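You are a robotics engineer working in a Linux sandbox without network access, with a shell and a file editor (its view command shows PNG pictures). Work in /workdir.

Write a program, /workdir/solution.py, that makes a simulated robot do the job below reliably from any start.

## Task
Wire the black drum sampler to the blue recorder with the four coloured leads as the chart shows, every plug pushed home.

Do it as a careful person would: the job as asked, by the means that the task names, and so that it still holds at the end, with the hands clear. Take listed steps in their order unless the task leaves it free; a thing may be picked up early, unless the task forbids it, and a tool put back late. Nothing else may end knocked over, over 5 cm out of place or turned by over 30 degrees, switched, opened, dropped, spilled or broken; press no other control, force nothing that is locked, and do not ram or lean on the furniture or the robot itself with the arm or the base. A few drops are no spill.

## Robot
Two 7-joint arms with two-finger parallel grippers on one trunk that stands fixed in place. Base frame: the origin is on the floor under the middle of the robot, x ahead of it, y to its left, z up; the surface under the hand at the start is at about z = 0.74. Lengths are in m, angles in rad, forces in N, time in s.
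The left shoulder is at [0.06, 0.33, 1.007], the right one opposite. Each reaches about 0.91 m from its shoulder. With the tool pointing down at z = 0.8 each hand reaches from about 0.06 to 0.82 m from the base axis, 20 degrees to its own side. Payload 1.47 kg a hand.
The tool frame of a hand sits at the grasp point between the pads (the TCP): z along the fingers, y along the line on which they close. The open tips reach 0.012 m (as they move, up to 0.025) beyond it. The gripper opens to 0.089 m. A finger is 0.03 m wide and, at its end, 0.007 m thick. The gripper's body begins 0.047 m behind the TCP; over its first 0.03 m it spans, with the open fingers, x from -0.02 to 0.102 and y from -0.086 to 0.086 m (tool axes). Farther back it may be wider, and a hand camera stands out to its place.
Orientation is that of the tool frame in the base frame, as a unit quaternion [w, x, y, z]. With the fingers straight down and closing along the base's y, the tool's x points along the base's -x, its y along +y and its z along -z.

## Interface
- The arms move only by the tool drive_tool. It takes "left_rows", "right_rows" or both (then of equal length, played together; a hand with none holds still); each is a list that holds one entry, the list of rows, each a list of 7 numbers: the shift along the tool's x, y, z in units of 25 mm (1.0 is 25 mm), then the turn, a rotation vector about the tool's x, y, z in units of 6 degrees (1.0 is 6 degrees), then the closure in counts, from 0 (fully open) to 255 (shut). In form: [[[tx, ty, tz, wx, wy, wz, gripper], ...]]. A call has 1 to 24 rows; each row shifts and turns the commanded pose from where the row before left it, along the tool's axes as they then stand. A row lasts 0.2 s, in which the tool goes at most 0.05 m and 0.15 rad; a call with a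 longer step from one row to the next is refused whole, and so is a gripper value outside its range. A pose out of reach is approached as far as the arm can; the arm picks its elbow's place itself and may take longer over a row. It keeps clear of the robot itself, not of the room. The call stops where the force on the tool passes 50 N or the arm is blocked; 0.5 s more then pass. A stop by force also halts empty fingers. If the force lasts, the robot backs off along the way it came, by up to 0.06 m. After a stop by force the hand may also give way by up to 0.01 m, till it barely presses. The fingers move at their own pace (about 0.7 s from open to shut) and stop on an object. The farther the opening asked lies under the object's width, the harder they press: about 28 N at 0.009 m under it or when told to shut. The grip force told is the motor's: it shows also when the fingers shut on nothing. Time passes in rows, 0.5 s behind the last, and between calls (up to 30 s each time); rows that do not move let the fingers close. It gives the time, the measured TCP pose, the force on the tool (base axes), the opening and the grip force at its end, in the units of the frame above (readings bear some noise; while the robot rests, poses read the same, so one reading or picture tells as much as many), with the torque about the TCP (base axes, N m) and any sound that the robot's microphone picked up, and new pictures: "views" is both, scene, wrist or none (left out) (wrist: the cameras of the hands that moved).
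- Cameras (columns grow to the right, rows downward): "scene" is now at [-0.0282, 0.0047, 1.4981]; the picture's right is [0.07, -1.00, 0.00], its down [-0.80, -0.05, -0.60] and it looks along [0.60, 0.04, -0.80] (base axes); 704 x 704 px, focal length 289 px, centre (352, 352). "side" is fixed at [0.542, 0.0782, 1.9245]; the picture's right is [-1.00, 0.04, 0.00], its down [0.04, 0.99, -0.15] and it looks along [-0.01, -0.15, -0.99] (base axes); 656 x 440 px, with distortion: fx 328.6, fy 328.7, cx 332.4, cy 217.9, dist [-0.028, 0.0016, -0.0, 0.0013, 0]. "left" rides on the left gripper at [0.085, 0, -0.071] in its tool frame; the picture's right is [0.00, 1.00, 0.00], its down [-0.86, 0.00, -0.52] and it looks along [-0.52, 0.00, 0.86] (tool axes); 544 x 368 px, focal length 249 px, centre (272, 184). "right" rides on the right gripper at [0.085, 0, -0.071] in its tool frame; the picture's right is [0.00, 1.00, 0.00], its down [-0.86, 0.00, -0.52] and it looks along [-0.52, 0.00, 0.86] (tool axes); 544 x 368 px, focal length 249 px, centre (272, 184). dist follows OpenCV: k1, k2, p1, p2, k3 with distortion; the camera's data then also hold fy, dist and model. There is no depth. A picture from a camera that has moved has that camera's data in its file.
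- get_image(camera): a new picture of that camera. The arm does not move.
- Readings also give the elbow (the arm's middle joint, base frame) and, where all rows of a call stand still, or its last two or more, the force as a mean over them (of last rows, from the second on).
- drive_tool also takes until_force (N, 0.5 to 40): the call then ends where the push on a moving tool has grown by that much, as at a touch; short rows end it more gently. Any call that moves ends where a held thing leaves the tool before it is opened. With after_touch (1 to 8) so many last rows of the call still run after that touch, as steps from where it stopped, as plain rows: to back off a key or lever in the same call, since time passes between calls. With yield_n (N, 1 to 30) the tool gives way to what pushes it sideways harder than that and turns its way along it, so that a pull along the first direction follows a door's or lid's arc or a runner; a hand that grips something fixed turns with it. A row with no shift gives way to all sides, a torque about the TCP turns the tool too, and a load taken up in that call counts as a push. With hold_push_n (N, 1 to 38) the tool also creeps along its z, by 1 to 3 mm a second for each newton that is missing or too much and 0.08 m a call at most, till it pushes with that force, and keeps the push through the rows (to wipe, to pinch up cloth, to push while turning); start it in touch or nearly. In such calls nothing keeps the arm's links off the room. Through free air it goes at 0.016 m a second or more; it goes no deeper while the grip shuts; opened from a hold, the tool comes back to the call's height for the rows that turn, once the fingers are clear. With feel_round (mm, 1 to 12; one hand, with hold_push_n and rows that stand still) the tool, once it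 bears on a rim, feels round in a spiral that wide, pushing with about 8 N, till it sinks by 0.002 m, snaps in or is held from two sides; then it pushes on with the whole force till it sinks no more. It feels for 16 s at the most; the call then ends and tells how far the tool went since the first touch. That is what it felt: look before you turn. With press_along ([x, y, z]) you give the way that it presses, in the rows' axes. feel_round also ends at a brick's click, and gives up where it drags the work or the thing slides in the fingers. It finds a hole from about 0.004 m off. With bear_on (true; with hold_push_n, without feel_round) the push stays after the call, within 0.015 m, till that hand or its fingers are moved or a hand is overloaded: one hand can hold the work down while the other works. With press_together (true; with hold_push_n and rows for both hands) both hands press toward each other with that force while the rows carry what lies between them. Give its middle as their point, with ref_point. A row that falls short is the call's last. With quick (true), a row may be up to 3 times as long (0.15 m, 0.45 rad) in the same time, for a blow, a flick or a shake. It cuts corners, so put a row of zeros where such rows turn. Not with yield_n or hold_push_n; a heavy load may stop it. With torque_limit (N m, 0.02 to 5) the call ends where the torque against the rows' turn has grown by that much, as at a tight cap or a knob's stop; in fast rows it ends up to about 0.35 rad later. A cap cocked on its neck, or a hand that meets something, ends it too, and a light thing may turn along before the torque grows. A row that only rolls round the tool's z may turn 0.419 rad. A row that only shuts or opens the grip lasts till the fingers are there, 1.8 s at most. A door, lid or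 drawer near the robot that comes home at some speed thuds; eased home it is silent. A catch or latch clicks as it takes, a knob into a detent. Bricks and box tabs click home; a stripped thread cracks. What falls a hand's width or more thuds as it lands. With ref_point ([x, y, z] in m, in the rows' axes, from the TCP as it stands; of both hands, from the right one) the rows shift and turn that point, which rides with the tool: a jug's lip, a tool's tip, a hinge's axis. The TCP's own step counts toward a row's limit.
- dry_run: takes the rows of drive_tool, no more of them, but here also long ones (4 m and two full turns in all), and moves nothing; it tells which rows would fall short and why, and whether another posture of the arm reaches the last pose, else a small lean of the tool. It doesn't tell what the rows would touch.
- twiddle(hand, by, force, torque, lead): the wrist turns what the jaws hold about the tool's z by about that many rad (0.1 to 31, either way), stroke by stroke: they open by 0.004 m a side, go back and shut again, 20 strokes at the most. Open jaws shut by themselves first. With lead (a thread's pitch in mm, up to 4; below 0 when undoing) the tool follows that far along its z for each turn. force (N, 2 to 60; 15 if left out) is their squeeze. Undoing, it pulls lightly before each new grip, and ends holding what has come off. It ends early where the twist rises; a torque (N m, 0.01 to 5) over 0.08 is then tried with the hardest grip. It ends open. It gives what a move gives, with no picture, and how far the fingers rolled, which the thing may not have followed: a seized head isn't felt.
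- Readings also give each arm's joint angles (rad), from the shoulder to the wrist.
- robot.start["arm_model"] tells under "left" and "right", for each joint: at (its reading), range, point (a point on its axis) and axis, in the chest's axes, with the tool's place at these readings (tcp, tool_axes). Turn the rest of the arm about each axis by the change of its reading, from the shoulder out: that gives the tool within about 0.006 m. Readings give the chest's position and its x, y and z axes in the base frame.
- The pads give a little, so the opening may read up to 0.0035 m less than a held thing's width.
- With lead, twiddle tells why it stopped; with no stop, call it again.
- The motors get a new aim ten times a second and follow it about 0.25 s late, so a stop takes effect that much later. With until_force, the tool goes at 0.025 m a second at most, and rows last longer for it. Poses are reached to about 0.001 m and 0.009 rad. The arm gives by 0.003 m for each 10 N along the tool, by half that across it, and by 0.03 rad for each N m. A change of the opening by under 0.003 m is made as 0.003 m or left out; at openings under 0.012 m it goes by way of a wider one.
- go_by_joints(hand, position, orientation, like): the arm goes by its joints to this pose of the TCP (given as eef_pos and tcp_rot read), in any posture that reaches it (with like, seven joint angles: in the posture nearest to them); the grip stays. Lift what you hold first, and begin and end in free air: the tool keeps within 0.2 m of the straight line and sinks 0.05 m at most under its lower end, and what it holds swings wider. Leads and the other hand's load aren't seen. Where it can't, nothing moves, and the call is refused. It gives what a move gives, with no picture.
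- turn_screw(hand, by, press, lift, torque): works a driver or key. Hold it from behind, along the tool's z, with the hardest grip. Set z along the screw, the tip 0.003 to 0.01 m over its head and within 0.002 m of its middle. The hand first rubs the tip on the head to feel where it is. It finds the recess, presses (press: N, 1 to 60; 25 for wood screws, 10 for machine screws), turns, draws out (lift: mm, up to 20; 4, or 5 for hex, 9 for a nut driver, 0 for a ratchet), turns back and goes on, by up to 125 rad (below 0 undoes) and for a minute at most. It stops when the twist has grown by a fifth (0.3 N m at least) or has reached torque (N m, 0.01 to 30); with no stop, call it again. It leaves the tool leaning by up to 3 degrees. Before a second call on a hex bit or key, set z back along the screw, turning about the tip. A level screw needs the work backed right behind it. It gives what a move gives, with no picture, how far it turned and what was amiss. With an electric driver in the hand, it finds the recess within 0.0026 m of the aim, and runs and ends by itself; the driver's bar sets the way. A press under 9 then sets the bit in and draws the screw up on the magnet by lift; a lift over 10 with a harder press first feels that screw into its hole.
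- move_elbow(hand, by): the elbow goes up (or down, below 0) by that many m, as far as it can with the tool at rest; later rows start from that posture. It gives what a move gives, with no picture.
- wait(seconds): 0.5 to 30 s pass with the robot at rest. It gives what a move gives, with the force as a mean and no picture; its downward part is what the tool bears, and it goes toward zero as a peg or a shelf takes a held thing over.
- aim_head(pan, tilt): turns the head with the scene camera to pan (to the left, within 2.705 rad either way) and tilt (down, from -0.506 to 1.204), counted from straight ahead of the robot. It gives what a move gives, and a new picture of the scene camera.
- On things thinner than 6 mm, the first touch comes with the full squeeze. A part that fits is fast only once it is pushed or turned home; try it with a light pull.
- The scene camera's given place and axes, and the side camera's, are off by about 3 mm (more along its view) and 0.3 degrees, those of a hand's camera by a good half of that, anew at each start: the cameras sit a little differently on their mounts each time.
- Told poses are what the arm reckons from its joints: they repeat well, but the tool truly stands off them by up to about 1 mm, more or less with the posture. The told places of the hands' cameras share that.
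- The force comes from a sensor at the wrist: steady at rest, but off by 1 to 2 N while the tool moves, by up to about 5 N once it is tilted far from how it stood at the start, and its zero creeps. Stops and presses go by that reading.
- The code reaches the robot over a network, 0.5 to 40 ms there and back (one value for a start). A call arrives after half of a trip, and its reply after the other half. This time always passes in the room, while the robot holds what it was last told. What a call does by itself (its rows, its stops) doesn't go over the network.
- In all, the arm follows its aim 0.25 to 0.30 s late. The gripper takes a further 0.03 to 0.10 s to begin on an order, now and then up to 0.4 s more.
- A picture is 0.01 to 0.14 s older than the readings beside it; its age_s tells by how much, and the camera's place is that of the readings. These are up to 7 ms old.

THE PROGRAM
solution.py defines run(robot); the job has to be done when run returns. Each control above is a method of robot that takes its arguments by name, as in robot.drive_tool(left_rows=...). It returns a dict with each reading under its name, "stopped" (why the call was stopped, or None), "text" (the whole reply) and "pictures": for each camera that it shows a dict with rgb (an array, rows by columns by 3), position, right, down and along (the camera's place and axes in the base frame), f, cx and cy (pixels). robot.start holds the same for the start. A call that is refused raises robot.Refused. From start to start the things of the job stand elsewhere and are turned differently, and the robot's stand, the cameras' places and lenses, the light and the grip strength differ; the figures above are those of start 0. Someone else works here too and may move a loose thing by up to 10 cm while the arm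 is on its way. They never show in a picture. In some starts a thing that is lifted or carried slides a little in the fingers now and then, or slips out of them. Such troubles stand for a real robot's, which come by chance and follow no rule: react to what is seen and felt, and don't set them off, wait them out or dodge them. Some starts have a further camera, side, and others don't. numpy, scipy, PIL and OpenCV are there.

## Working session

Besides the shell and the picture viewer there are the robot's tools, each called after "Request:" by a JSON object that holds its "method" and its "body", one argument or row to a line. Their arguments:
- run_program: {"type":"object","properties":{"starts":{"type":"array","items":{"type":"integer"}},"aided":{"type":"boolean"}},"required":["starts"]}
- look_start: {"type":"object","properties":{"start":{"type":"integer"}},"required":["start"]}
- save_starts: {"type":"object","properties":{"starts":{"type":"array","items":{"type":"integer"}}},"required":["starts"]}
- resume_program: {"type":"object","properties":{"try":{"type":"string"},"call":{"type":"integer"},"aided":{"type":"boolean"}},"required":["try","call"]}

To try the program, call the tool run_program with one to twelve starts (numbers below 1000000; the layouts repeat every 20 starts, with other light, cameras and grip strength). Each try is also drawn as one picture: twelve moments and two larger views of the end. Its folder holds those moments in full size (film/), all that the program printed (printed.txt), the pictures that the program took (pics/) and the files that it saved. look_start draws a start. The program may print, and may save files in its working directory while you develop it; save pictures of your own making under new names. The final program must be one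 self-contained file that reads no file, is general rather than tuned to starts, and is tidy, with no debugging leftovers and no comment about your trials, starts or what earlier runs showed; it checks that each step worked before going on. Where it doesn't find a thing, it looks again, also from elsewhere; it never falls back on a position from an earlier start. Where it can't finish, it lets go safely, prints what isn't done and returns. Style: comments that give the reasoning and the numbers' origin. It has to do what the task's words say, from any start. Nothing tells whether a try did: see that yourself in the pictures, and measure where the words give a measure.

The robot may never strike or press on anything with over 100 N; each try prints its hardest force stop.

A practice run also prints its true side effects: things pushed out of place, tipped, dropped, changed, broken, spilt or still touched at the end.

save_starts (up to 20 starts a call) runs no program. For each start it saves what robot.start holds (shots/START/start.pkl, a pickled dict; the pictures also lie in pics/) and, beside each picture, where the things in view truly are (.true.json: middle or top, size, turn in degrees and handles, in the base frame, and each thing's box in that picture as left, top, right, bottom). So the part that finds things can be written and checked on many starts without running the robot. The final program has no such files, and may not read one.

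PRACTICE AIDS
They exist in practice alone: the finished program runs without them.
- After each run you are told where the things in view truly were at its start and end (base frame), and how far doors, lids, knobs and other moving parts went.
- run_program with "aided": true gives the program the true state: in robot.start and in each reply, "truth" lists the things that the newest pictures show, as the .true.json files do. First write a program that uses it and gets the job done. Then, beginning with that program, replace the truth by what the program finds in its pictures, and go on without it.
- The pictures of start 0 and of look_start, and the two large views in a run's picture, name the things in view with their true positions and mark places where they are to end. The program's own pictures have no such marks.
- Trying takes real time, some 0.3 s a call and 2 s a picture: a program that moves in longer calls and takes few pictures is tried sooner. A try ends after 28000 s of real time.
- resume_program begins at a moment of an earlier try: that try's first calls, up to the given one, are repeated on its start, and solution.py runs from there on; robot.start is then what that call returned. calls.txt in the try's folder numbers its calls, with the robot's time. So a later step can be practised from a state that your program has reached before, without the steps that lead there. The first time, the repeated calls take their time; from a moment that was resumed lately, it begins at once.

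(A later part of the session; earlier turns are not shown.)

```bash
cd /workdir && wc -l src/*.py && cat src/h_job.py | sed -n 1,330p
```

```text
   68 src/a_head.py
   75 src/b_view.py
  184 src/c_boxes.py
   62 src/d_shapes.py
  203 src/e_plugs.py
   65 src/e_view_in_hand.py
  145 src/f_hand.py
  262 src/g_plan.py
  589 src/h_job.py
 1653 total
# ---------------------------------------------------------------------------------------------
# The job

SNAG = 8             # ends a carry; the force reads up to 2 N off in motion, and more as the tool leans
MOST_PUSH = 42       # one more step then reaches the 45 N that a push fit may need; the robot stops at 50 N
BY_TOUCH = 3         # after so many setbacks with a lead, a doubtful picture no longer holds the hand back
MOST_SETBACKS = 24   # for one lead; after each third of them, the other leads get their turn


class Job:
    def __init__(self, robot):
        self.robot = robot
        self.hands = [Hand(robot, "left"), Hand(robot, "right")]
        self.bench = Bench(self.hands)
        self.setbacks = dict.fromkeys(COLOURS, 0)
        self.last_seen = {}      # by colour: where to begin looking for a plug
        self.draws = 0           # since a plug was last carried
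        self.failed = []         # plans whose grip went wrong
        self.missed = []         # plugs that didn't show from close by
        self.seated = {}         # by (colour, box): the hand that put the plug in, and its pose for a plug at home

    # -- moving about

    def use(self, hand):
        """Only one hand is over the table at a time."""
        for other in self.hands:
            if other is not hand:
                other.go_to_rest()

    def travel(self, hand, pose):
        self.use(hand)
        hand.move(*self.bench.route(hand.pose, pose))

    def can_go(self, hand, *path):
        """Whether a hand reaches these poses; if not from its present posture, then from its rest."""
        self.use(hand)
        while not hand.reaches(self.bench.route(hand.pose, path[0]) + list(path[1:])):
            if hand.resting:
                return False
            hand.go_to_rest()
        return True

    def visit(self, hand, pose):
        """Goes to a pose to look from; False if the hand can't."""
        if not self.can_go(hand, pose):
            return False
        try:
            self.travel(hand, pose)
        except Trouble:
            return False
        return True

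    def look_down(self, hand, spot, height, turn=0.0):
        """Brings a hand over a spot.  Its picture then shows about 0.1 before and behind it, clear of the fingers."""
        spot = np.array([*spot[:2], height])
        yaw = hand.side * (max(hand.side * bearing(spot - hand.shoulder), 0) + turn)
        # Where the hand can't get over the spot, it looks at it from farther back.
        for pitch, back in ((-0.15, 0.0), (0.15, 0.08), (0.35, 0.16)):
            pose = spot - back * heading(yaw), tool_rotation(yaw, pitch)
            roomy = clearance([pose], LOOK_GAP, self.bench.solids) > 0.03
            if roomy and hand.may_reach(pose) and self.visit(hand, pose):
                hand.open_to(LOOK_GAP)
                return True
        return False

    # -- the boxes and the chart

    def locate_boxes(self):
        for pan, tilt in ((0.0, 0.85), (-0.4, 0.85), (0.4, 0.85), (0.0, 0.6), (0.0, 1.1)):
            recorder = find_recorder(View(self.robot.aim_head(pan=pan, tilt=tilt)["pictures"]["scene"]))
            if recorder is not None:
                return recorder + BOX_SPACING / 2 * Y
        raise Trouble("the recorder was not found")

    def measure_panels(self, hand):
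        """Fits both panels to two or more of this hand's pictures; returns the writing on them."""
        bench = self.bench
        sightings = {box: [] for box in BOXES}
        places = (0.09, 0.07, 0.115), (0.09, -0.07, 0.115), (0.12, 0.11, 0.13), (0.12, -0.11, 0.13), (0.07, 0.0, 0.10)
        for back, aside, up in places:
            if all(sightings.values()) and len({view for seen in sightings.values() for view, _ in seen}) >= 2:
                break
            if self.visit(hand, (bench.middle + (-back, hand.side * aside, up), tool_rotation(0, 0.35))):
                view = hand.look()
                for box, pixels in find_jack_rows(view, bench.middle).items():
                    sightings[box].append((view, pixels))
        if not all(sightings.values()):
            raise Trouble("the jacks were not found")
        panels = bench.panels[hand] = {box: fit_panel(seen) for box, seen in sightings.items()}
        bench.middle = np.mean([panel.middle for panel in panels.values()], axis=0)
        return {box: panel_labels(min((view for view, _ in sightings[box]),
                                      key=lambda view: abs(view.position[1] - panel.middle[1])), panel)
                for box, panel in panels.items()}

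    def survey(self):
        bench = self.bench
        for hand in self.hands:
            hand.go_to_rest()
        bench.middle = self.locate_boxes()
        writings = [self.measure_panels(hand) for hand in self.hands[::-1]]
        # The chart stands behind the sampler; the hand looks over the box's top.
        places = (0.10, 0.0, 0.295, 0.75), (0.07, -0.05, 0.25, 0.85), (0.14, 0.05, 0.25, 0.9), (0.14, -0.1, 0.3, 0.75)
        for hand, (back, aside, up, pitch) in itertools.product(self.hands, places):
            sampler = bench.panels[hand]["sampler"]
            if not self.visit(hand, (sampler.middle + (-back, aside, up), tool_rotation(0, pitch))):
                continue
            view = hand.look()
            for labels in writings[::-1]:
                chart = read_chart(view, sampler.middle + (0.215, 0, 0.12), labels)
                if chart:
                    bench.wiring, bars = chart
                    bench.solids = [*map(box_solid, bench.panels[hand].values()), chart_solid(bars, sampler.yaw)]
                    return
        raise Trouble("the chart could not be read")

    # -- finding plugs

    def search(self, hand, spot, height=0.98, turn=0.0):
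        """Looks for plugs round a spot; returns the picture's map, or None."""
        return self.bench.update(hand) if self.look_down(hand, spot, height, turn) else None

    def find(self, colour):
        """The loose plugs of a lead.  Looks round for them, the second time from lower down and askew."""
        bench = self.bench
        likely = self.last_seen.get(colour, bench.middle)
        looks = [(bench.nearer_first(likely)[0], likely)] if colour in self.last_seen else []
        for hand in bench.nearer_first(likely):
            spots = [bench.middle + (x, hand.side * y, 0)
                     for x, y in ((-0.14, 0.17), (-0.10, 0.38), (0.05, 0.27), (0.15, 0.38), (-0.14, 0.0))]
            looks += [(hand, spot) for spot in sorted(spots, key=lambda spot: np.linalg.norm(spot - likely))]
        for count, ((height, turn), (hand, spot)) in enumerate(itertools.product(((0.98, 0.0), (0.92, 0.7)), looks)):
            # After three looks one plug will do: its hidden mate may well come out when it is moved.
            if len(bench.known(colour)) >= (len(bench.open_boxes(colour)) if count < 3 else 1):
                break
            self.search(hand, spot, height, turn)
        if bench.known(colour):
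            return bench.known(colour)
        # The plug is buried, or hangs over the table's edge.  Its cord has to do, from the other end on.
        self.setbacks[colour] += 2
        anchor = bench.anchor(colour)
        table = None if anchor is None else self.search(bench.nearer_first(anchor)[0], anchor - 0.08 * X)
        if table is None:
            raise Trouble("no plug was found")
        return [Plug(colour, anchor - 0.15 * X, np.pi, table)]

    def look_closely(self, plan):
        """Goes over a planned grip and looks again: things get moved, and cords drag each other along.

        Returns the point to grip and the tool's pose for it.
        """
        bench, grip, colour = self.bench, plan.grip, plan.plug.colour
        self.travel(grip.hand, shifted(plan.path[0], HOVER * Z))
        grip.hand.open_to(LOOK_GAP)
        table = bench.update(grip.hand)
        self.last_seen[colour] = plan.plug.middle
        bench.loose = [p for p in bench.loose if p is not plan.plug]
        if grip.radius == CORD_R:
            point, yaw, others = table.cord_near(colour, plan.point, plan.yaw), plan.yaw, []
        else:
            plug = next((p for p in bench.loose if p.table is table and p.colour == colour
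                         and np.linalg.norm(p.middle - plan.plug.middle) < 0.02
                         and abs(wrap(p.yaw - plan.yaw)) < 0.25), None)
            if plug is None:
                # Glare may hide a plug from this one place.  Found there anew from elsewhere, it is there.
                again = any(np.linalg.norm(plan.plug.middle - p.middle) < 0.008 for p in self.missed)
                self.missed.append(plan.plug)
                if not again or plan.plug.score < 0.6:
                    raise Moved
                plug = plan.plug
            check_plug(plug)
            point, yaw, others = plug.at(PIN_AT if grip.radius == PIN_R else GRIP_AT), plug.yaw, bench.other_plugs(plug)
        # Less room is asked than in planning, so that a millimetre doesn't upset the plan.
        if point is None or not bench.fits(grip, [grip.pose(point, yaw)], others, 0.002, -0.004):
            raise Moved
        planned = bench.clutter(grip, colour, plan.plug.table, plan.point, plan.yaw)
        found = bench.clutter(grip, colour, table, point, yaw)
        log("  clutter", round(planned, 3), round(found, 3))
        if planned <= CLEAR < found - 0.02 and self.setbacks[colour] < BY_TOUCH:
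            self.failed.append(plan)
            raise Moved
        # From here on, both plugs of the lead get moved.
        bench.loose = [p for p in bench.loose if p.colour != colour]
        return point, grip.pose(point, yaw)

    # -- gripping

    def pinch(self, grip, pose, highest):
        """Comes down round something, feels for the table and shuts the fingers just over it.

        They may come to stand this high at most.  Returns how high they stood.
        """
        hand = grip.hand
        hand.open_to(grip.gap)
        hand.move(shifted(pose, HOVER * Z), shifted(pose, 0.021 * Z), step=0.02)
        hand.settle(shifted(pose, 0.021 * Z))
        hand.feel(-0.016 * Z, 3, 0.004)
        if not hand.stopped:
            hand.feel(-0.012 * Z, 2.5, 0.0008)
        felt = hand.pose[0][2] - pose[0][2]
        log("  felt table at", round(felt * 1000, 1), bool(hand.stopped))
        if not hand.stopped or felt > highest:
            raise Trouble("the fingers did not get down to the table")
        hand.move(shifted(hand.pose, grip.radius / 7 * Z))
        hand.open_to(0.0)
        return felt

    def let_go(self, hand):
        """Opens no more than it must, and rises.  A cord that has caught on a finger gets slack to drop off."""
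        if hand.closure == 255:
            hand.open_to(max(hand.gap + 0.01, 0.024))
        for gap in (0.05, 0.01, 0.07):
            if hand.pose[0][2] < SAFE_Z:
                hand.feel((SAFE_Z + 0.002 - hand.pose[0][2]) * Z, SNAG, 0.01)
            if hand.pose[0][2] >= SAFE_Z:
                break
            log("  HOOKED", hand.pose[0], hand.force)
            hand.feel((-0.02, np.clip(self.bench.middle[1] - hand.pose[0][1], -0.03, 0.03), -0.02), 5, 0.01)
            hand.open_to(gap)

    def put_back(self, hand, trail):
        """Lays a held plug down where it was taken from, going back the way it came."""
        for pose in trail[::-1]:
            if not hand.empty():
                hand.drive(hand.rows([pose], 0.02, 0.12), until_force=SNAG)
                if hand.stopped:
                    break
        if not hand.empty():
            hand.feel((trail[0][0][2] - 0.002 - hand.pose[0][2]) * Z, 3, 0.004)

    # -- drawing a plug into the open

    def draw_out(self, plan):
        hand = plan.grip.hand
        _, pose = self.look_closely(plan)
        self.failed.append(plan)
        # For this it will do if a finger stands on another cord.
        self.pinch(plan.grip, pose, 0.007)
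        log("  draw gap", hand.gap)
        if hand.empty():
            raise Trouble("the fingers shut on nothing")
        offset = hand.pose[0] - plan.path[0][0]
        # Under 5 N no plug comes out of its jack.  One that stays caught in another cord is worth some risk of that.
        pull = 5 if self.setbacks[plan.plug.colour] < MOST_SETBACKS / 3 else 10
        hand.drive(hand.rows([shifted(pose, offset) for pose in plan.path[1:3]], 0.02, 0.1), until_force=pull)
        log("  drawn", bool(hand.stopped), hand.gap, "expect", plan.end[:2] - self.bench.middle[:2])
        if not hand.stopped:
            self.failed.clear()
            self.last_seen[plan.plug.colour] = plan.end
        hand.feel((pose[0][2] + 0.004 - hand.pose[0][2]) * Z, 3, 0.004)
        self.let_go(hand)

    # -- putting a plug in

    def aim(self, hand, hold, colour, jack, yaw):
        """Checks in a picture how the plug sits in the fingers, and sets its pin before the ring."""
        view, (tail, forward), aside = hand.look(), hold.plug(hand.pose), hand.pose[1][:, 1]
        seen = measure_plug(view, tail, forward, aside, colour)
        ring = ring_over_pin(view, jack, yaw)
        record(hand, "ready", hold, colour, view)
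        log("  aim", None if seen is None else (np.array(seen) * 1000).round(1), None if ring is None else ((ring - jack) * 1000).round(1))
        # A plug that has sunk in the fingers with its pin up looks only a little longer, but far back.
        if seen is None or abs(seen[1]) > 0.012 or seen[1] - seen[0] > 0.0075:
            # If fresh grips look no better, the light is to blame: touch and the snap have to do.
            if self.setbacks[colour] >= BY_TOUCH:
                return
            raise Trouble("the plug doesn't sit straight in the fingers")
        slide, stretch, offset = seen
        position, rotation = hand.pose
        if ring is not None:
            # Plug and ring lie in one picture, so the camera's error drops out of their distance.
            error = (ring - tail - PLUG_LENGTH * forward) @ aside - offset
            log("  correction", round(error * 1000, 1))
            position = position + np.clip(error, -0.004, 0.004) * aside
        # The camera's own error makes up to 3 mm of slide and 4.5 mm of stretch, and a plug that sits high
        # or low shows more slide than stretch.  The rest is a tilt: seen at 45 degrees, a plug looks
        # shorter by the height that its barrel's front lies under its tail.
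        if abs(stretch) > max(0.0045, abs(slide)):
            # Leaning back farther than this, the fingers would meet the box's top edge.
            tilt = max(-stretch / BARREL_END, -0.14 - hold.pitch)
            log("  LEVEL", round(np.degrees(tilt), 1))
            levelled = rotation @ Rotation.from_rotvec(-tilt * Y).as_matrix()
            position, rotation = position + (rotation - levelled) @ hold.point, levelled
            hold.pitch += tilt
        hold.point += (slide - np.clip(slide, -0.003, 0.003)) * forward @ hand.pose[1]
        hand.settle((position, rotation))

    def press(self, hand, way, done, unloaded):
        """Pushes in short steps till the plug snaps home; or else, at the most push or when done(push)
        says so, eases off again.  Tells whether it snapped.

        The arm bends under the push and would wedge the pin, so each step also gives way to the
        load across the jack, at about the arm's own 3 N a millimetre.
        """
        def push():
            return (unloaded - hand.force) @ way

        def step(length):
            across = hand.force - unloaded + push() * way
            log("      push %.1f" % push(), across.round(1), (hand.pose[0] * 1000).round(1))
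            return hand.drive(hand.rows([shifted(hand.pose, length * way + across / 3000)], 0.002, 1))

        for _ in range(25):
            if push() > MOST_PUSH or done(push()):
                break
            if step(0.003):
                # On till the barrel bears on the panel; at that stop the hand gives way by itself.
                hand.feel(0.012 * way, 6, 0.0015)
                return True
        for _ in range(10):
            if push() > 4:
                step(-0.004)
        return False

    def push_in(self, hand, hold, jack, yaw):
        """Pushes the held plug into its jack; tells whether it snapped home."""
        way, ready, unloaded = heading(yaw), hand.pose, hand.force

        def depth():
            tail, forward = hold.plug(hand.pose)
            return (tail + PLUG_LENGTH * forward - jack) @ way

        def done(push):
            # The depth is good to 4 mm, and the first 17 mm of a jack take under 8 N.  At 6 mm past
            # home the fingers have slid along the barrel and are about to meet the panel.
            return (push > 12 and depth() < 0.012) or depth() > PIN_LENGTH + 0.006

        hand.feel((READY + 0.012) * way, 5, 0.002)
        snapped = self.press(hand, way, done, unloaded)
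        if not snapped and depth() < 0.012:
            log("  FEEL ROUND", round(depth() * 1000, 1))
```

```bash
cd /workdir && cat src/g_plan.py
```

```text
# ---------------------------------------------------------------------------------------------
# What is known of the table, and the plans that follow from it

GRIP_AT = 0.024          # from the tail; leaves 0.008 between the fingers and the panel at home
PIN_AT = 0.067           # a grip on the pin stays 0.004 off the barrel
CARRY_Z = JACK_Z + 0.032  # a carried plug and the fingertips pass 0.018 over the plugs that are in
READY = 0.010            # between pin and panel when the plug is measured
HOVER = 0.085            # over a grip, for the last look: the fingertips are level with the boxes' tops
LOOK_GAP = 0.034
CLEAR = 0.045            # a cord across the fingers' strips covers 0.11 of them; bare table up to 0.04
DRAW_LIFT = 0.012        # while drawing a plug, the fingertips pass over other cords

# A plan takes hold at a point of a plug or its cord, which runs along yaw there; its path begins with that grip.
Insertion = namedtuple("Insertion", "plug grip point yaw path box roll")
Draw = namedtuple("Draw", "plug grip point yaw path end")
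# Where a loose plug may be drawn by; behind is the length of cord between the fingers and the plug.
Handle = namedtuple("Handle", "behind radius point yaw")


class Grip:
    """How a hand takes a barrel, pin or cord from the table: turned by skew from its line, and pitched."""

    def __init__(self, hand, radius, skew, pitch):
        self.hand, self.radius, self.skew, self.pitch = hand, radius, skew, pitch
        # 6 mm or more to spare on each side, and room for the slant along the finger's 0.03.
        self.gap = max(2 * radius + 0.012, 0.02) + 0.03 * abs(np.tan(skew))

    def pose(self, point, yaw):
        """The fingertips round this point, their lowest corner on the table."""
        rotation = tool_rotation(yaw + self.skew, self.pitch)
        tips = np.array([*point[:2], TABLE_Z + 0.014 * abs(np.sin(self.pitch))])
        return tips - TIP_Z * rotation[:, 2], rotation


class Hold:
    """How a plug sits in the fingers: the tool's pitch against it, and its grip point in the tool's frame."""

    def __init__(self, pitch, pose, point):
        self.pitch = pitch
        self.point = pose[1].T @ (point - pose[0]) * (1, 0, 1)

    def tool(self, point, yaw, roll):
        """The tool's pose that puts the plug's grip point there, the plug level along yaw."""
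        rotation = tool_rotation(yaw, self.pitch, roll)
        return point - rotation @ self.point, rotation

    def plug(self, pose):
        """The plug's tail and its axis with the tool in this pose."""
        forward = pose[1] @ (-np.cos(self.pitch), 0, np.sin(self.pitch))
        return pose[0] + pose[1] @ self.point - GRIP_AT * forward, forward


class Bench:
    """The boxes, the chart's wiring and the plugs, as last seen."""

    def __init__(self, hands):
        self.hands = hands
        self.middle = None    # between the two panels
        self.panels = {}      # by hand and box: each hand goes by what its own camera saw
        self.wiring = None
        self.solids = []      # boxes and chart
        self.loose = []       # plugs on the table
        self.home = set()     # (colour, box) of the plugs that are in

    def jack(self, hand, colour, box):
        """Where this lead's jack is on a box, and the box's yaw."""
        panel = self.panels[hand][box]
        return np.array([*panel.jack(self.wiring[colour][box])[:2], JACK_Z]), panel.yaw

    def open_boxes(self, colour):
        return [box for box in BOXES if (colour, box) not in self.home]

    def anchor(self, colour):
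        """The tail of this lead's plug that is in; None if none is."""
        boxes = [box for box in BOXES if (colour, box) in self.home]
        return self.jack(self.hands[0], colour, boxes[0])[0] - BARREL_END * X if boxes else None

    def plugged(self, cord):
        """The plugs that are in, with this much of their cords, which stand out stiffly at first."""
        return [block(*self.jack(self.hands[0], colour, box), (-BARREL_END - cord, 0), (-0.008, 0.008), (-0.008, 0.008))
                for colour, box in self.home]

    def other_plugs(self, plug):
        return [p.solid() for p in self.loose if p is not plug] + self.plugged(0.025)

    def known(self, colour):
        """The clearest loose plugs of a lead, as many as it should have."""
        plugs = sorted((p for p in self.loose if p.colour == colour), key=lambda p: -p.score)
        return plugs[:len(self.open_boxes(colour))]

    def update(self, hand):
        """Takes a picture and brings the loose plugs up to date with it; returns its map."""
        view = hand.look()
        table = TableMap(view, view.on_level(view.centre, PLUG_Z), 0.64, 0.64,
                         self.solids + self.plugged(0.005) + hand.fingers())
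        seen = [plug for plug in table.plugs() if self.open_boxes(plug.colour)]
        self.loose = seen + [plug for plug in self.loose if self.open_boxes(plug.colour) and not table.shows(plug)
                             and all(np.linalg.norm(plug.middle - new.middle) > 0.02 for new in seen)]
        return table

    def route(self, start, end):
        """From one pose to another, over the boxes and in front of the chart."""
        over = [shifted(p, max(SAFE_Z - p[0][2], 0) * Z) for p in (start, end)]
        if clearance(over, LOOK_GAP, self.solids) < 0.02:
            over[1:1] = [shifted(p, min(self.middle[0] - 0.05 - p[0][0], 0) * X) for p in over]
        return over + [end]

    def fits(self, grip, path, others, room, plug_room=0.0):
        """Whether the hand can go there with so much room to the boxes and the chart, and miss the other plugs."""
        return (all(grip.hand.may_reach(pose) for pose in path)
                and clearance(path, grip.gap, self.solids) > room and clearance(path[:1], grip.gap, others) > plug_room)

    def among_cords(self, colour, point):
        """Whether other leads hang about this place: they spread 0.05 beyond the outermost jacks."""
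        return abs(point[1] - self.middle[1]) < 0.215 and any(other != colour for other, _ in self.home)

    def clutter(self, grip, colour, table, point, yaw, spare=0.0):
        """How much of other leads lies, or hangs, where the fingers come down, or so far to either side."""
        heights = np.arange(0, JACK_Z - PLUG_Z, 0.009) if self.among_cords(colour, point) else [0]
        points = [point + aside * heading(yaw + np.pi / 2) + height * Z
                  for aside in {-spare, 0, spare} for height in heights]
        return table.clutter(colour, np.array(points), yaw + grip.skew, grip.radius + 0.001, grip.gap / 2 + 0.008)

    def edge_room(self, point):
        """How far a point lies inside the table, which ends 0.25 before the panels and 0.47 left of their middle."""
        return min(point[0] - self.middle[0] + 0.25, self.middle[1] + 0.47 - point[1])

    def nearer_first(self, point):
        return sorted(self.hands, key=lambda hand: -hand.side * (point[1] - self.middle[1]))

    def carry_path(self, hand, start, hold, colour, box, roll):
        """From a grip on the table to just before the jack: up, back, across in front of the boxes, down."""
        jack, yaw = self.jack(hand, colour, box)
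        ready = jack - (PLUG_LENGTH - GRIP_AT + READY) * heading(yaw)
        # A lead's first plug keeps close to the boxes, lest its loop go over the table's edge and pull
        # the other plug after it.  The second one crosses with its pin behind the plugs that are in.
        lane = self.middle[0] - (0.09 if len(self.open_boxes(colour)) == 2 else 0.125)
        lifted = shifted(start, (CARRY_Z - PLUG_Z) * Z)
        back = shifted(lifted, min(lane - lifted[0][0], 0) * X)
        over = hold.tool(np.array([lane, ready[1], CARRY_Z]), yaw, roll)
        return [lifted, back, over, hold.tool(ready + 0.015 * Z, yaw, roll), hold.tool(ready, yaw, roll)]

    def insertions(self, plug, box, clutter, spare=0.0, others=None):
        """The ways in which one hand may take a plug by its barrel and push it home, the plainest first."""
        others = self.other_plugs(plug) if others is None else others
        point = plug.at(GRIP_AT)
        ways = sorted(itertools.product((0, 0.2, -0.2, 0.4, -0.4), (0, 0.14, 0.28)), key=lambda w: abs(w[0]) + w[1])
        for hand, (skew, pitch) in itertools.product(self.nearer_first(point), ways):
            grip = Grip(hand, BARREL_R, skew, pitch)
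            pose = grip.pose(point, plug.yaw)
            if (not self.fits(grip, [pose, shifted(pose, HOVER * Z)], others, 0.006 + spare)
                    or self.clutter(grip, plug.colour, plug.table, point, plug.yaw, spare) > clutter):
                continue
            # Leaning toward its own shoulder, a hand reaches farther across.
            for roll in (0.0, -0.25 * hand.side, -0.5 * hand.side):
                path = self.carry_path(hand, pose, Hold(pitch, pose, point), plug.colour, box, roll)
                pushed = shifted(path[-1], (READY + PIN_LENGTH + 0.01) * X)
                if hand.may_reach(pushed) and self.fits(grip, path, [], 0.004):
                    yield Insertion(plug, grip, point, plug.yaw, [pose, *path, pushed], box, roll)
                    break

    def handles(self, plug, clutter):
        """Among other cords only the barrel will do: it is so thick that the fingers pinch nothing else."""
        barrel = Handle(0.0, BARREL_R, plug.at(GRIP_AT), plug.yaw)
        if clutter > CLEAR:
            return [barrel]
        cord = [Handle(length, CORD_R, point, yaw)
                for length, point, yaw in plug.table.cord(plug.colour, plug.at(0), plug.yaw)]
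        return [barrel, Handle(0.0, PIN_R, plug.at(PIN_AT), plug.yaw), *cord]

    def grips(self, plug, handle, clutter):
        """The plainest grips on a handle that have room."""
        _, radius, point, yaw = handle
        skews = (0, 0.35, -0.35, 0.7, -0.7) if radius == CORD_R else (0, 0.35, -0.35)
        # Close to a box, the gripper's body has to lean away from it.  The fingers then reach the table
        # with one corner only, which would miss the short pin.
        leans = [(0, 0.14)] if radius == PIN_R else [(0, 0.14), (-0.4, 0.4)]
        hands = self.nearer_first(point)
        grips = (Grip(hand, radius, skew + flip, pitch) for pitches in leans
                 for skew, flip, pitch, hand in itertools.product(skews, (0, np.pi), pitches, hands))
        others = self.other_plugs(plug)
        roomy = (grip for grip in grips if self.clutter(grip, plug.colour, plug.table, point, yaw) <= clutter
                 and self.fits(grip, [grip.pose(point, yaw)], others, 0.008))
        return list(itertools.islice(roomy, 8)) if self.edge_room(point) > FINGER_HALF else []

    def leeway(self, colour, handle):
        """How far a handle may go from the lead's plug that is in, with 0.06 of cord left for its bends."""
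        return max(CORD_LENGTH - handle.behind - 0.06, np.linalg.norm(handle.point - self.anchor(colour)))

    def drawing(self, plug, handle, grips, shift, turn):
        """The plan, if there is one, in which one of these grips moves the handle so."""
        _, _, point, yaw = handle
        # Cords that lie on the table are passed just over them, those that hang at carrying height.
        high = any(self.among_cords(plug.colour, point + part * shift) for part in (0, 0.5, 1))
        lift = (CARRY_Z - PLUG_Z if high else DRAW_LIFT) * Z
        for grip in grips:
            start, end = grip.pose(point, yaw), grip.pose(point + shift, yaw + turn)
            path = [start, shifted(start, lift), shifted(end, lift), end, shifted(end, HOVER * Z)]
            if self.fits(grip, path, [], 0.006) and clearance(path, grip.gap, self.plugged(0.0)) > 0:
                yield Draw(plug, grip, point, yaw, path, plug.moved(point, shift, turn).middle)
                break

    def draws(self, plug, box, clutter):
        """The ways to draw a plug to where it can be taken; short ways, and grips close to the plug, first.

        The cord is stiff and the plug slides easily, so it goes along much as if it were fixed to the
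        fingers.  That holds for any way within 0.05 of the plug, and for a pull up to 0.2 from it.
        """
        others, anchor = self.other_plugs(plug), self.anchor(plug.colour)
        options = []
        for handle in self.handles(plug, clutter):
            near = handle.behind < 0.05
            grips = self.grips(plug, handle, clutter) if handle.behind < 0.2 else []
            if not grips:
                continue
            # The costs count as lengths of way.  A pull is better than a push, an upright hand than a leaning one.
            cost = 0.5 * handle.behind + (0.06 if abs(grips[0].pitch) > 0.2 else 0)
            pull = bearing(handle.point - plug.middle) if handle.behind else plug.yaw
            options += [(cost + length + 0.07 * abs(turn) + 0.02 * abs(way),
                         handle, grips, length * heading(pull + way), turn)
                        for length in (0.04, 0.07, 0.1, 0.14, 0.18, 0.23)
                        for way in (np.arange(-5, 7) * np.pi / 6 if near else np.arange(-2, 3) * 0.3)
                        for turn in ((0, 0.8, -0.8, 1.6, -1.6) if near else (0,))]
        options.sort(key=lambda option: option[0])
        # The plug's new place is only a guess, so it should have room to spare.
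        for spare, (_, handle, grips, shift, turn) in itertools.product((0.018, 0.006), options):
            drawn, end = plug.moved(handle.point, shift, turn), handle.point + shift
            # Nothing comes within 0.05 of the table's edge, or gets farther out than the leads lie.
            if (min(map(self.edge_room, (end, drawn.at(0), drawn.at(BARREL_END)))) < 0.05
                    or abs(drawn.middle[1] - self.middle[1]) > 0.42
                    or anchor is not None and np.linalg.norm(end - anchor) > self.leeway(plug.colour, handle)):
                continue
            swept = np.array([plug.moved(handle.point, part * shift, part * turn).at(along)
                              for part in np.linspace(0.2, 1, 9) for along in np.linspace(0, PLUG_LENGTH, 5)])
            if (all(solid.distance(swept) > 0 for solid in self.solids + others)
                    and any(self.insertions(drawn, box, CLEAR, spare, others))):
                yield from self.drawing(plug, handle, grips, shift, turn)

    def hauls(self, plug, _box, clutter):
        """The ways to pull a lead toward the open table beside the boxes, however its plug may then lie.

        With one plug in, the cord is also followed from that end; so the loose one needn't be seen.
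        """
        colour, anchor = plug.colour, self.anchor(plug.colour)
        handles = self.handles(plug, clutter) if plug.score else []
        if anchor is not None:
            # The first 0.15 of it hang in the air.
            handles += [Handle(CORD_LENGTH - length, CORD_R, point, yaw)
                        for length, point, yaw in plug.table.cord(colour, anchor, 0.0) if length > 0.15]
        side = np.sign((plug.middle if anchor is None else anchor)[1] - self.middle[1])
        spot = np.array([self.middle[0] - 0.09, self.middle[1] + 0.36 * side, PLUG_Z])
        for handle in sorted(handles, key=lambda handle: handle.behind):
            end = spot
            if anchor is not None:
                end = anchor + (spot - anchor) * min(self.leeway(colour, handle) / np.linalg.norm(spot - anchor), 1)
            shift = (end - handle.point) * (1, 1, 0)
            grips = self.grips(plug, handle, min(clutter, CLEAR) if handle.behind else clutter)
            for turn in np.clip(-plug.yaw, -1.6, 1.6) * np.array([1, 0.5, 0] if handle.behind < 0.05 else [0]):
                if np.linalg.norm(shift) + 0.07 * abs(turn) > 0.05:
                    yield from self.drawing(plug, handle, grips, shift, turn)
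```

View /workdir/runs/030_start67/film.png

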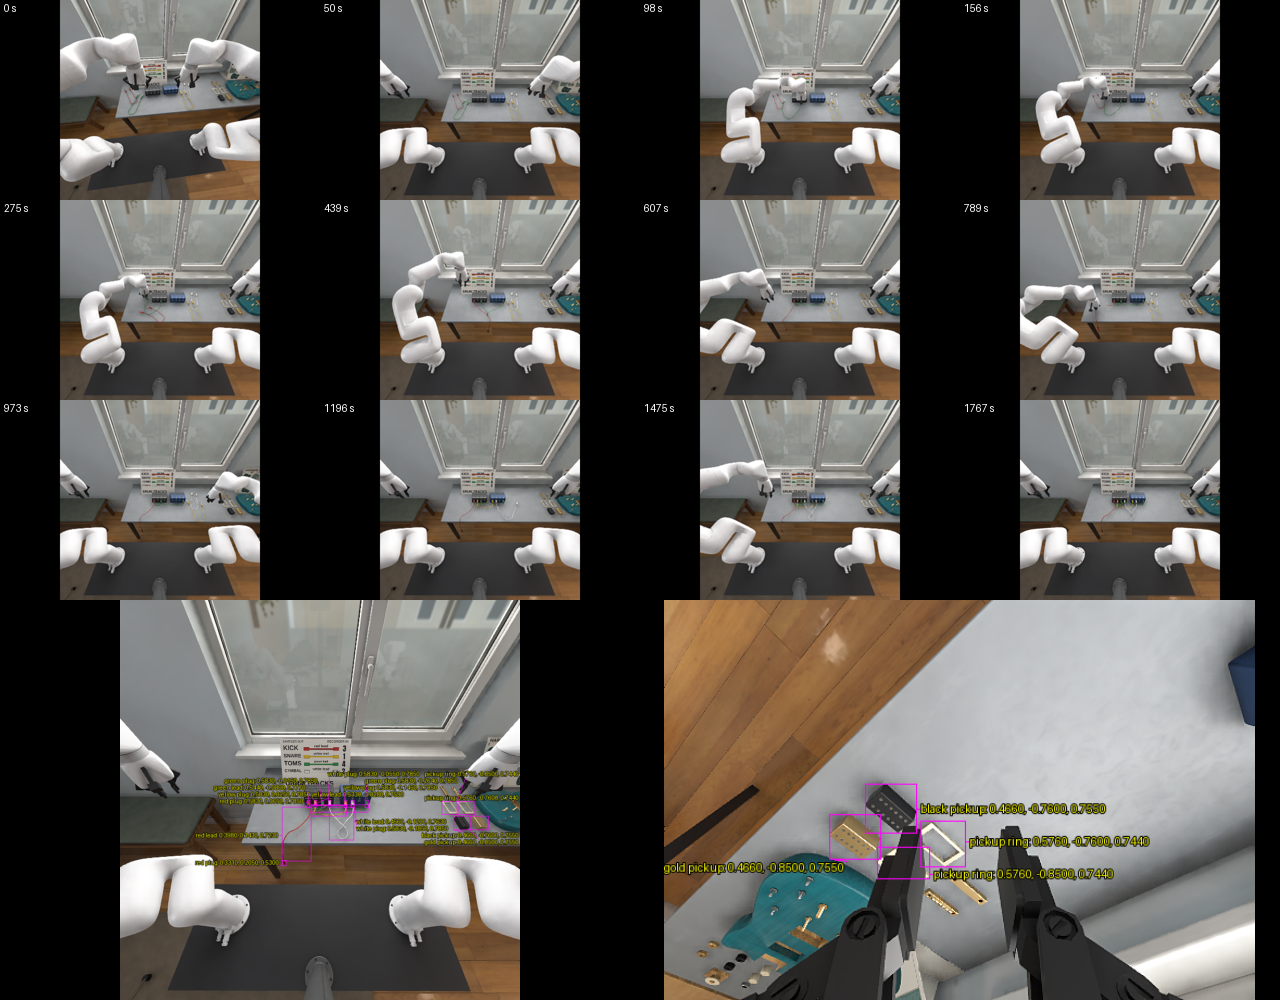

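```bash
cd /workdir && sed -n 330,589p src/h_job.py
```

```text
            log("  FEEL ROUND", round(depth() * 1000, 1))
            snapped = hand.drive([[0, 0, 0, 0, 0, 0, hand.closure]] * 4, hold_push_n=10, feel_round=4,
                                 press_along=(hand.pose[1].T @ way).tolist())
            log("  sunk to", round(depth() * 1000, 1))
            # A pin that has found the hole runs through the easy part at once.  If the hand has gone
            # less far, the plug has only turned in the fingers, and a hard push would lever it out.
            if not snapped and depth() > 0.016:
                snapped = self.press(hand, way, done, unloaded)
        log("  pushed", snapped, round(depth() * 1000, 1))
        if not snapped and (depth() < 0.016 or not self.held_in_jack(hand, way)):
            hand.move(ready, step=0.005)
            raise Trouble("the pin did not find the jack")
        return snapped

    def held_in_jack(self, hand, way):
        """A pin that is in resists a nudge to the side."""
        start = hand.pose
        hand.feel(0.005 * np.cross(Z, way), 4, 0.001)
        held = bool(hand.stopped)
        log("  NUDGE", held, (hand.pose[0] - start[0]) * 1000, hand.force)
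        hand.move(start)
        return held

    def withdraw(self, hand):
        """Leaves a plug in its jack: opens less than the jacks' pitch allows, and backs away."""
        hand.open_to(0.024)
        hand.move(shifted(hand.pose, -0.035 * hand.pose[1][:, 2]), step=0.02)

    def put_in(self, plan):
        bench, hand, colour = self.bench, plan.grip.hand, plan.plug.colour
        point, pose = self.look_closely(plan)
        self.failed.append(plan)
        # The arm's reckoning is good to 1 mm; a cord under a finger makes 4 mm.
        felt = self.pinch(plan.grip, pose, 0.0025)
        log("  gap", hand.gap)
        if not hand.holds_barrel():
            raise Trouble("the fingers did not shut on the barrel alone")
        self.draws, self.failed, self.missed = 0, [], []
        hold = Hold(plan.grip.pitch, hand.pose, np.array([*point[:2], PLUG_Z + felt]))
        jack, yaw = bench.jack(hand, colour, plan.box)
        trail = [hand.pose]
        try:
            for pose in bench.carry_path(hand, hand.pose, hold, colour, plan.box, plan.roll):
                hand.move(pose, until_force=SNAG)
                trail.append(pose)
                if not hand.holds_barrel():
                    raise Trouble("the plug has slipped")
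            hand.settle(trail[-1])
            self.aim(hand, hold, colour, jack, yaw)
            ready = hand.pose
            snapped = self.push_in(hand, hold, jack, yaw)
        except Trouble:
            if hand.empty():
                self.last_seen[colour] = hand.pose[0]
            self.put_back(hand, trail)
            raise
        bench.home.add((colour, plan.box))
        # The cord draws the other plug back with it, about as far as the panels.
        self.last_seen[colour] = np.array([min(point[0], bench.middle[0]), point[1], PLUG_Z])
        self.seated[colour, plan.box] = hand, shifted(ready, (READY + PIN_LENGTH) * heading(yaw))
        self.withdraw(hand)
        if not snapped:
            self.press_home(colour, plan.box, 0.008)

    # -- making sure

    def press_home(self, colour, box, out):
        """Presses a plug that stands out by about so much.  The fingers shut on its relief and bear on
        the barrel's shoulder, so nothing rests on their friction."""
        bench, (hand, home) = self.bench, self.seated[colour, box]
        way = heading(bench.jack(hand, colour, box)[1])
        behind = GRIP_AT - RELIEF_END + FINGER_HALF
        pose = shifted(home, -(behind + out + 0.003) * way)
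        above = shifted(pose, -0.04 * pose[1][:, 2])
        self.travel(hand, above)
        hand.open_to(0.024)
        hand.settle(above)
        hand.move(pose, until_force=5)
        hand.open_to(0.0)
        for _ in range(2):
            if hand.holds_barrel():
                hand.open_to(0.024)
                hand.move(shifted(hand.pose, -0.012 * way), step=0.005)
                hand.open_to(0.0)
        log("  PRESS HOME", colour, box, out, "gap", hand.gap)
        if hand.empty():
            bench.home.remove((colour, box))
            self.last_seen[colour] = pose[0]
            raise Trouble("the plug has come out of its jack")

        def short():
            return (home[0] - hand.pose[0]) @ way - behind

        # The fingers' place at home is known to 5 mm; farther on they would be riding up the barrel.
        unloaded = hand.force
        hand.feel((short() + 0.006) * way, 5, 0.002)
        stuck = not self.press(hand, way, lambda _: short() < -0.006, unloaded) and short() > 0.006
        log("  pressed", short())
        self.withdraw(hand)
        if stuck:
            raise Trouble("the plug would not go home")

    def doubtful(self, hand, box):
        """The plugs of a box that aren't seen to be home, with how far they seem to stand out."""
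        bench = self.bench
        unsure = {colour: 0.004 for colour in COLOURS if (colour, box) in bench.home}
        colours = list(unsure)
        for height, turn in ((0.93, 0.0), (0.95, 0.4)):
            if not unsure or not self.look_down(hand, bench.panels[hand][box].middle, height, turn):
                continue
            view, out = hand.look(), {}
            for colour in colours:
                jack, yaw = bench.jack(hand, colour, box)
                way = heading(yaw)
                seen = measure_plug(view, jack - BARREL_END * way, way, np.cross(Z, way), colour)
                if seen is not None:
                    # Of the two edges that are measured, the one that looks worse.
                    out[colour] = abs(seen[1]) / 2 - seen[0]
            # The camera's error, up to 3 mm, is the same for all plugs in the picture.
            bias = np.clip(np.quantile(list(out.values()) or [0], 0.34, method="lower"), -0.003, 0.003)
            log("inspect", box, {c[0]: round(float(v) * 1000, 1) for c, v in out.items()})
            unsure.update({colour: out[colour] - bias for colour in unsure if colour in out})
            # Plugs that are home differ by up to 2 mm in this measure.
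            unsure = {colour: far for colour, far in unsure.items() if far > 0.0022}
        return unsure

    # -- the order of things

    def next_plugs(self, colour):
        """The lead's loose plugs, the one to be handled first in front; and the box for it.

        The inner plug goes first, to the nearer box.  The other one then stays out on the open
        table, away from the cords that hang before the boxes.  But a plug that its cord could pull
        over the table's edge doesn't wait, and one that lies among hanging cords does.
        """
        bench = self.bench
        plugs, boxes = self.find(colour), bench.open_boxes(colour)
        side = np.sign(np.mean([p.middle[1] for p in plugs]) - bench.middle[1])
        plugs.sort(key=lambda p: (min(bench.edge_room(p.at(-0.08)), 0.0), bench.among_cords(colour, p.middle),
                                  side * p.middle[1]), reverse=self.draws % 6 >= 3)
        return plugs, boxes[0] if side > 0 else boxes[-1]

    def untried(self, plan):
        return not any(type(plan) is type(other) and np.linalg.norm(plan.point - other.point) < 0.012
                       for other in self.failed)

    def choose(self, plugs, box):
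        """The best plan that hasn't failed already and is in reach; or None."""
        bench = self.bench
        kinds = [[(bench.insertions, CLEAR), (bench.draws, CLEAR)], [(bench.draws, 1)]]
        # Hauling is for when a second look has shown nothing better.
        if self.setbacks[plugs[0].colour] >= 1:
            kinds += [[(bench.hauls, CLEAR)], [(bench.hauls, 1)], [(bench.insertions, 1)]]
        # What still looks like clutter after four draws may be only glare.
        if self.draws % 5 == 4:
            kinds[0].insert(1, (bench.insertions, 1))
        ways = [(plug, plans, clutter) for kind in kinds for plug in plugs for plans, clutter in kind
                if plug.score or plans == bench.hauls]
        for plug, plans, clutter in ways:
            for plan in itertools.islice(filter(self.untried, plans(plug, box, clutter)), 20):
                if self.can_go(plan.grip.hand, shifted(plan.path[0], HOVER * Z), *plan.path):
                    log(plug.colour, box, type(plan).__name__, plans.__name__[0], clutter, plan.grip.hand.name, "at", plug.middle[:2] - bench.middle[:2], round(plug.yaw, 2), "skew", round(plan.grip.skew, 2), "pitch", plan.grip.pitch, "along %.3f" % ((plan.point - plug.at(0)) @ heading(plug.yaw)), getattr(plan, "roll", ""))
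                    return plan
                log("  dry run fails")
        return None

    def work_on(self, colour):
        """One step with a lead: puts a plug in, or draws it to where that can be done."""
        plugs, box = self.next_plugs(colour)
        plan = self.choose(plugs, box)
        if isinstance(plan, Insertion):
            self.put_in(plan)
            plan.grip.hand.go_to_rest()
        elif plan:
            self.draws += 1
            self.setbacks[colour] += 0.4
            self.draw_out(plan)
        else:
            # Fingers or a box may have hidden its cord: another look, each time from another side.
            plug = plugs[0]
            self.bench.loose = [p for p in self.bench.loose if p is not plug]
            self.last_seen[colour], self.failed = plug.middle, []
            turn = 0.6 * (int(self.setbacks[colour]) % 3)
            self.search(self.bench.nearer_first(plug.middle)[0], plug.at(-0.04), 0.95, turn)
            raise Trouble("no way was found to take the plug")

    def next_lead(self):
        """A half-done lead first, lest its plug be buried; then from the front and the inside, so that
        no lead is drawn through another."""
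        bench = self.bench

        def rank(colour):
            places = [plug.middle for plug in bench.known(colour)] or [self.last_seen.get(colour, (np.inf, 0))]
            return (self.setbacks[colour] // (MOST_SETBACKS / 3), len(bench.open_boxes(colour)),
                    np.mean([place[0] + abs(place[1] - bench.middle[1]) for place in places]))

        unfinished = [c for c in COLOURS if bench.open_boxes(c) and self.setbacks[c] < MOST_SETBACKS]
        return min(unfinished, key=rank, default=None)

    def recover(self):
        for hand in self.hands:
            if not hand.resting:
                self.let_go(hand)
                hand.go_to_rest()

    def wire(self):
        while colour := self.next_lead():
            try:
                self.work_on(colour)
            except Moved:
                log("  moved")
                self.setbacks[colour] += 0.3
            except (Trouble, self.robot.Refused) as trouble:
                print(f"{colour} lead: {trouble}; trying again")
                log("TROUBLE", colour, trouble)
                self.setbacks[colour] += 1
                self.recover()

    def make_sure(self):
        """A tug on a cord may have drawn a plug out again, so those that aren't seen to be home get
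        pressed.  Returns the plugs for which that failed."""
        failed = []
        for hand, box in zip(self.hands, BOXES):
            for colour, out in self.doubtful(hand, box).items():
                try:
                    self.press_home(colour, box, out)
                except Trouble as trouble:
                    print(f"{colour} plug at the {box}: {trouble}")
                    log("TROUBLE", colour, box, trouble)
                    failed.append((colour, box))
                    self.recover()
        return failed

    def run(self):
        bench, unsure = self.bench, []
        try:
            self.survey()
            for hand, x in itertools.product(self.hands, (-0.07, 0.13)):
                self.search(hand, bench.middle + (x, hand.side * 0.33, 0))
            self.last_seen = {plug.colour: plug.middle for plug in bench.loose}
            log("known", [len(bench.known(c)) for c in COLOURS])
            for _ in range(3):
                self.wire()
                unsure = self.make_sure()
                if not unsure:
                    break
        except (Trouble, self.robot.Refused) as trouble:
            print(trouble)
            self.recover()
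        for hand in self.hands:
            hand.go_to_rest()
        for colour, box in itertools.product(COLOURS, BOXES):
            if (colour, box) not in bench.home:
                print(f"Not done: the {colour} lead is not in the {box}.")
            elif (colour, box) in unsure:
                print(f"Not sure: the {colour} plug may not be home in the {box}.")


def run(robot):
    Job(robot).run()
```

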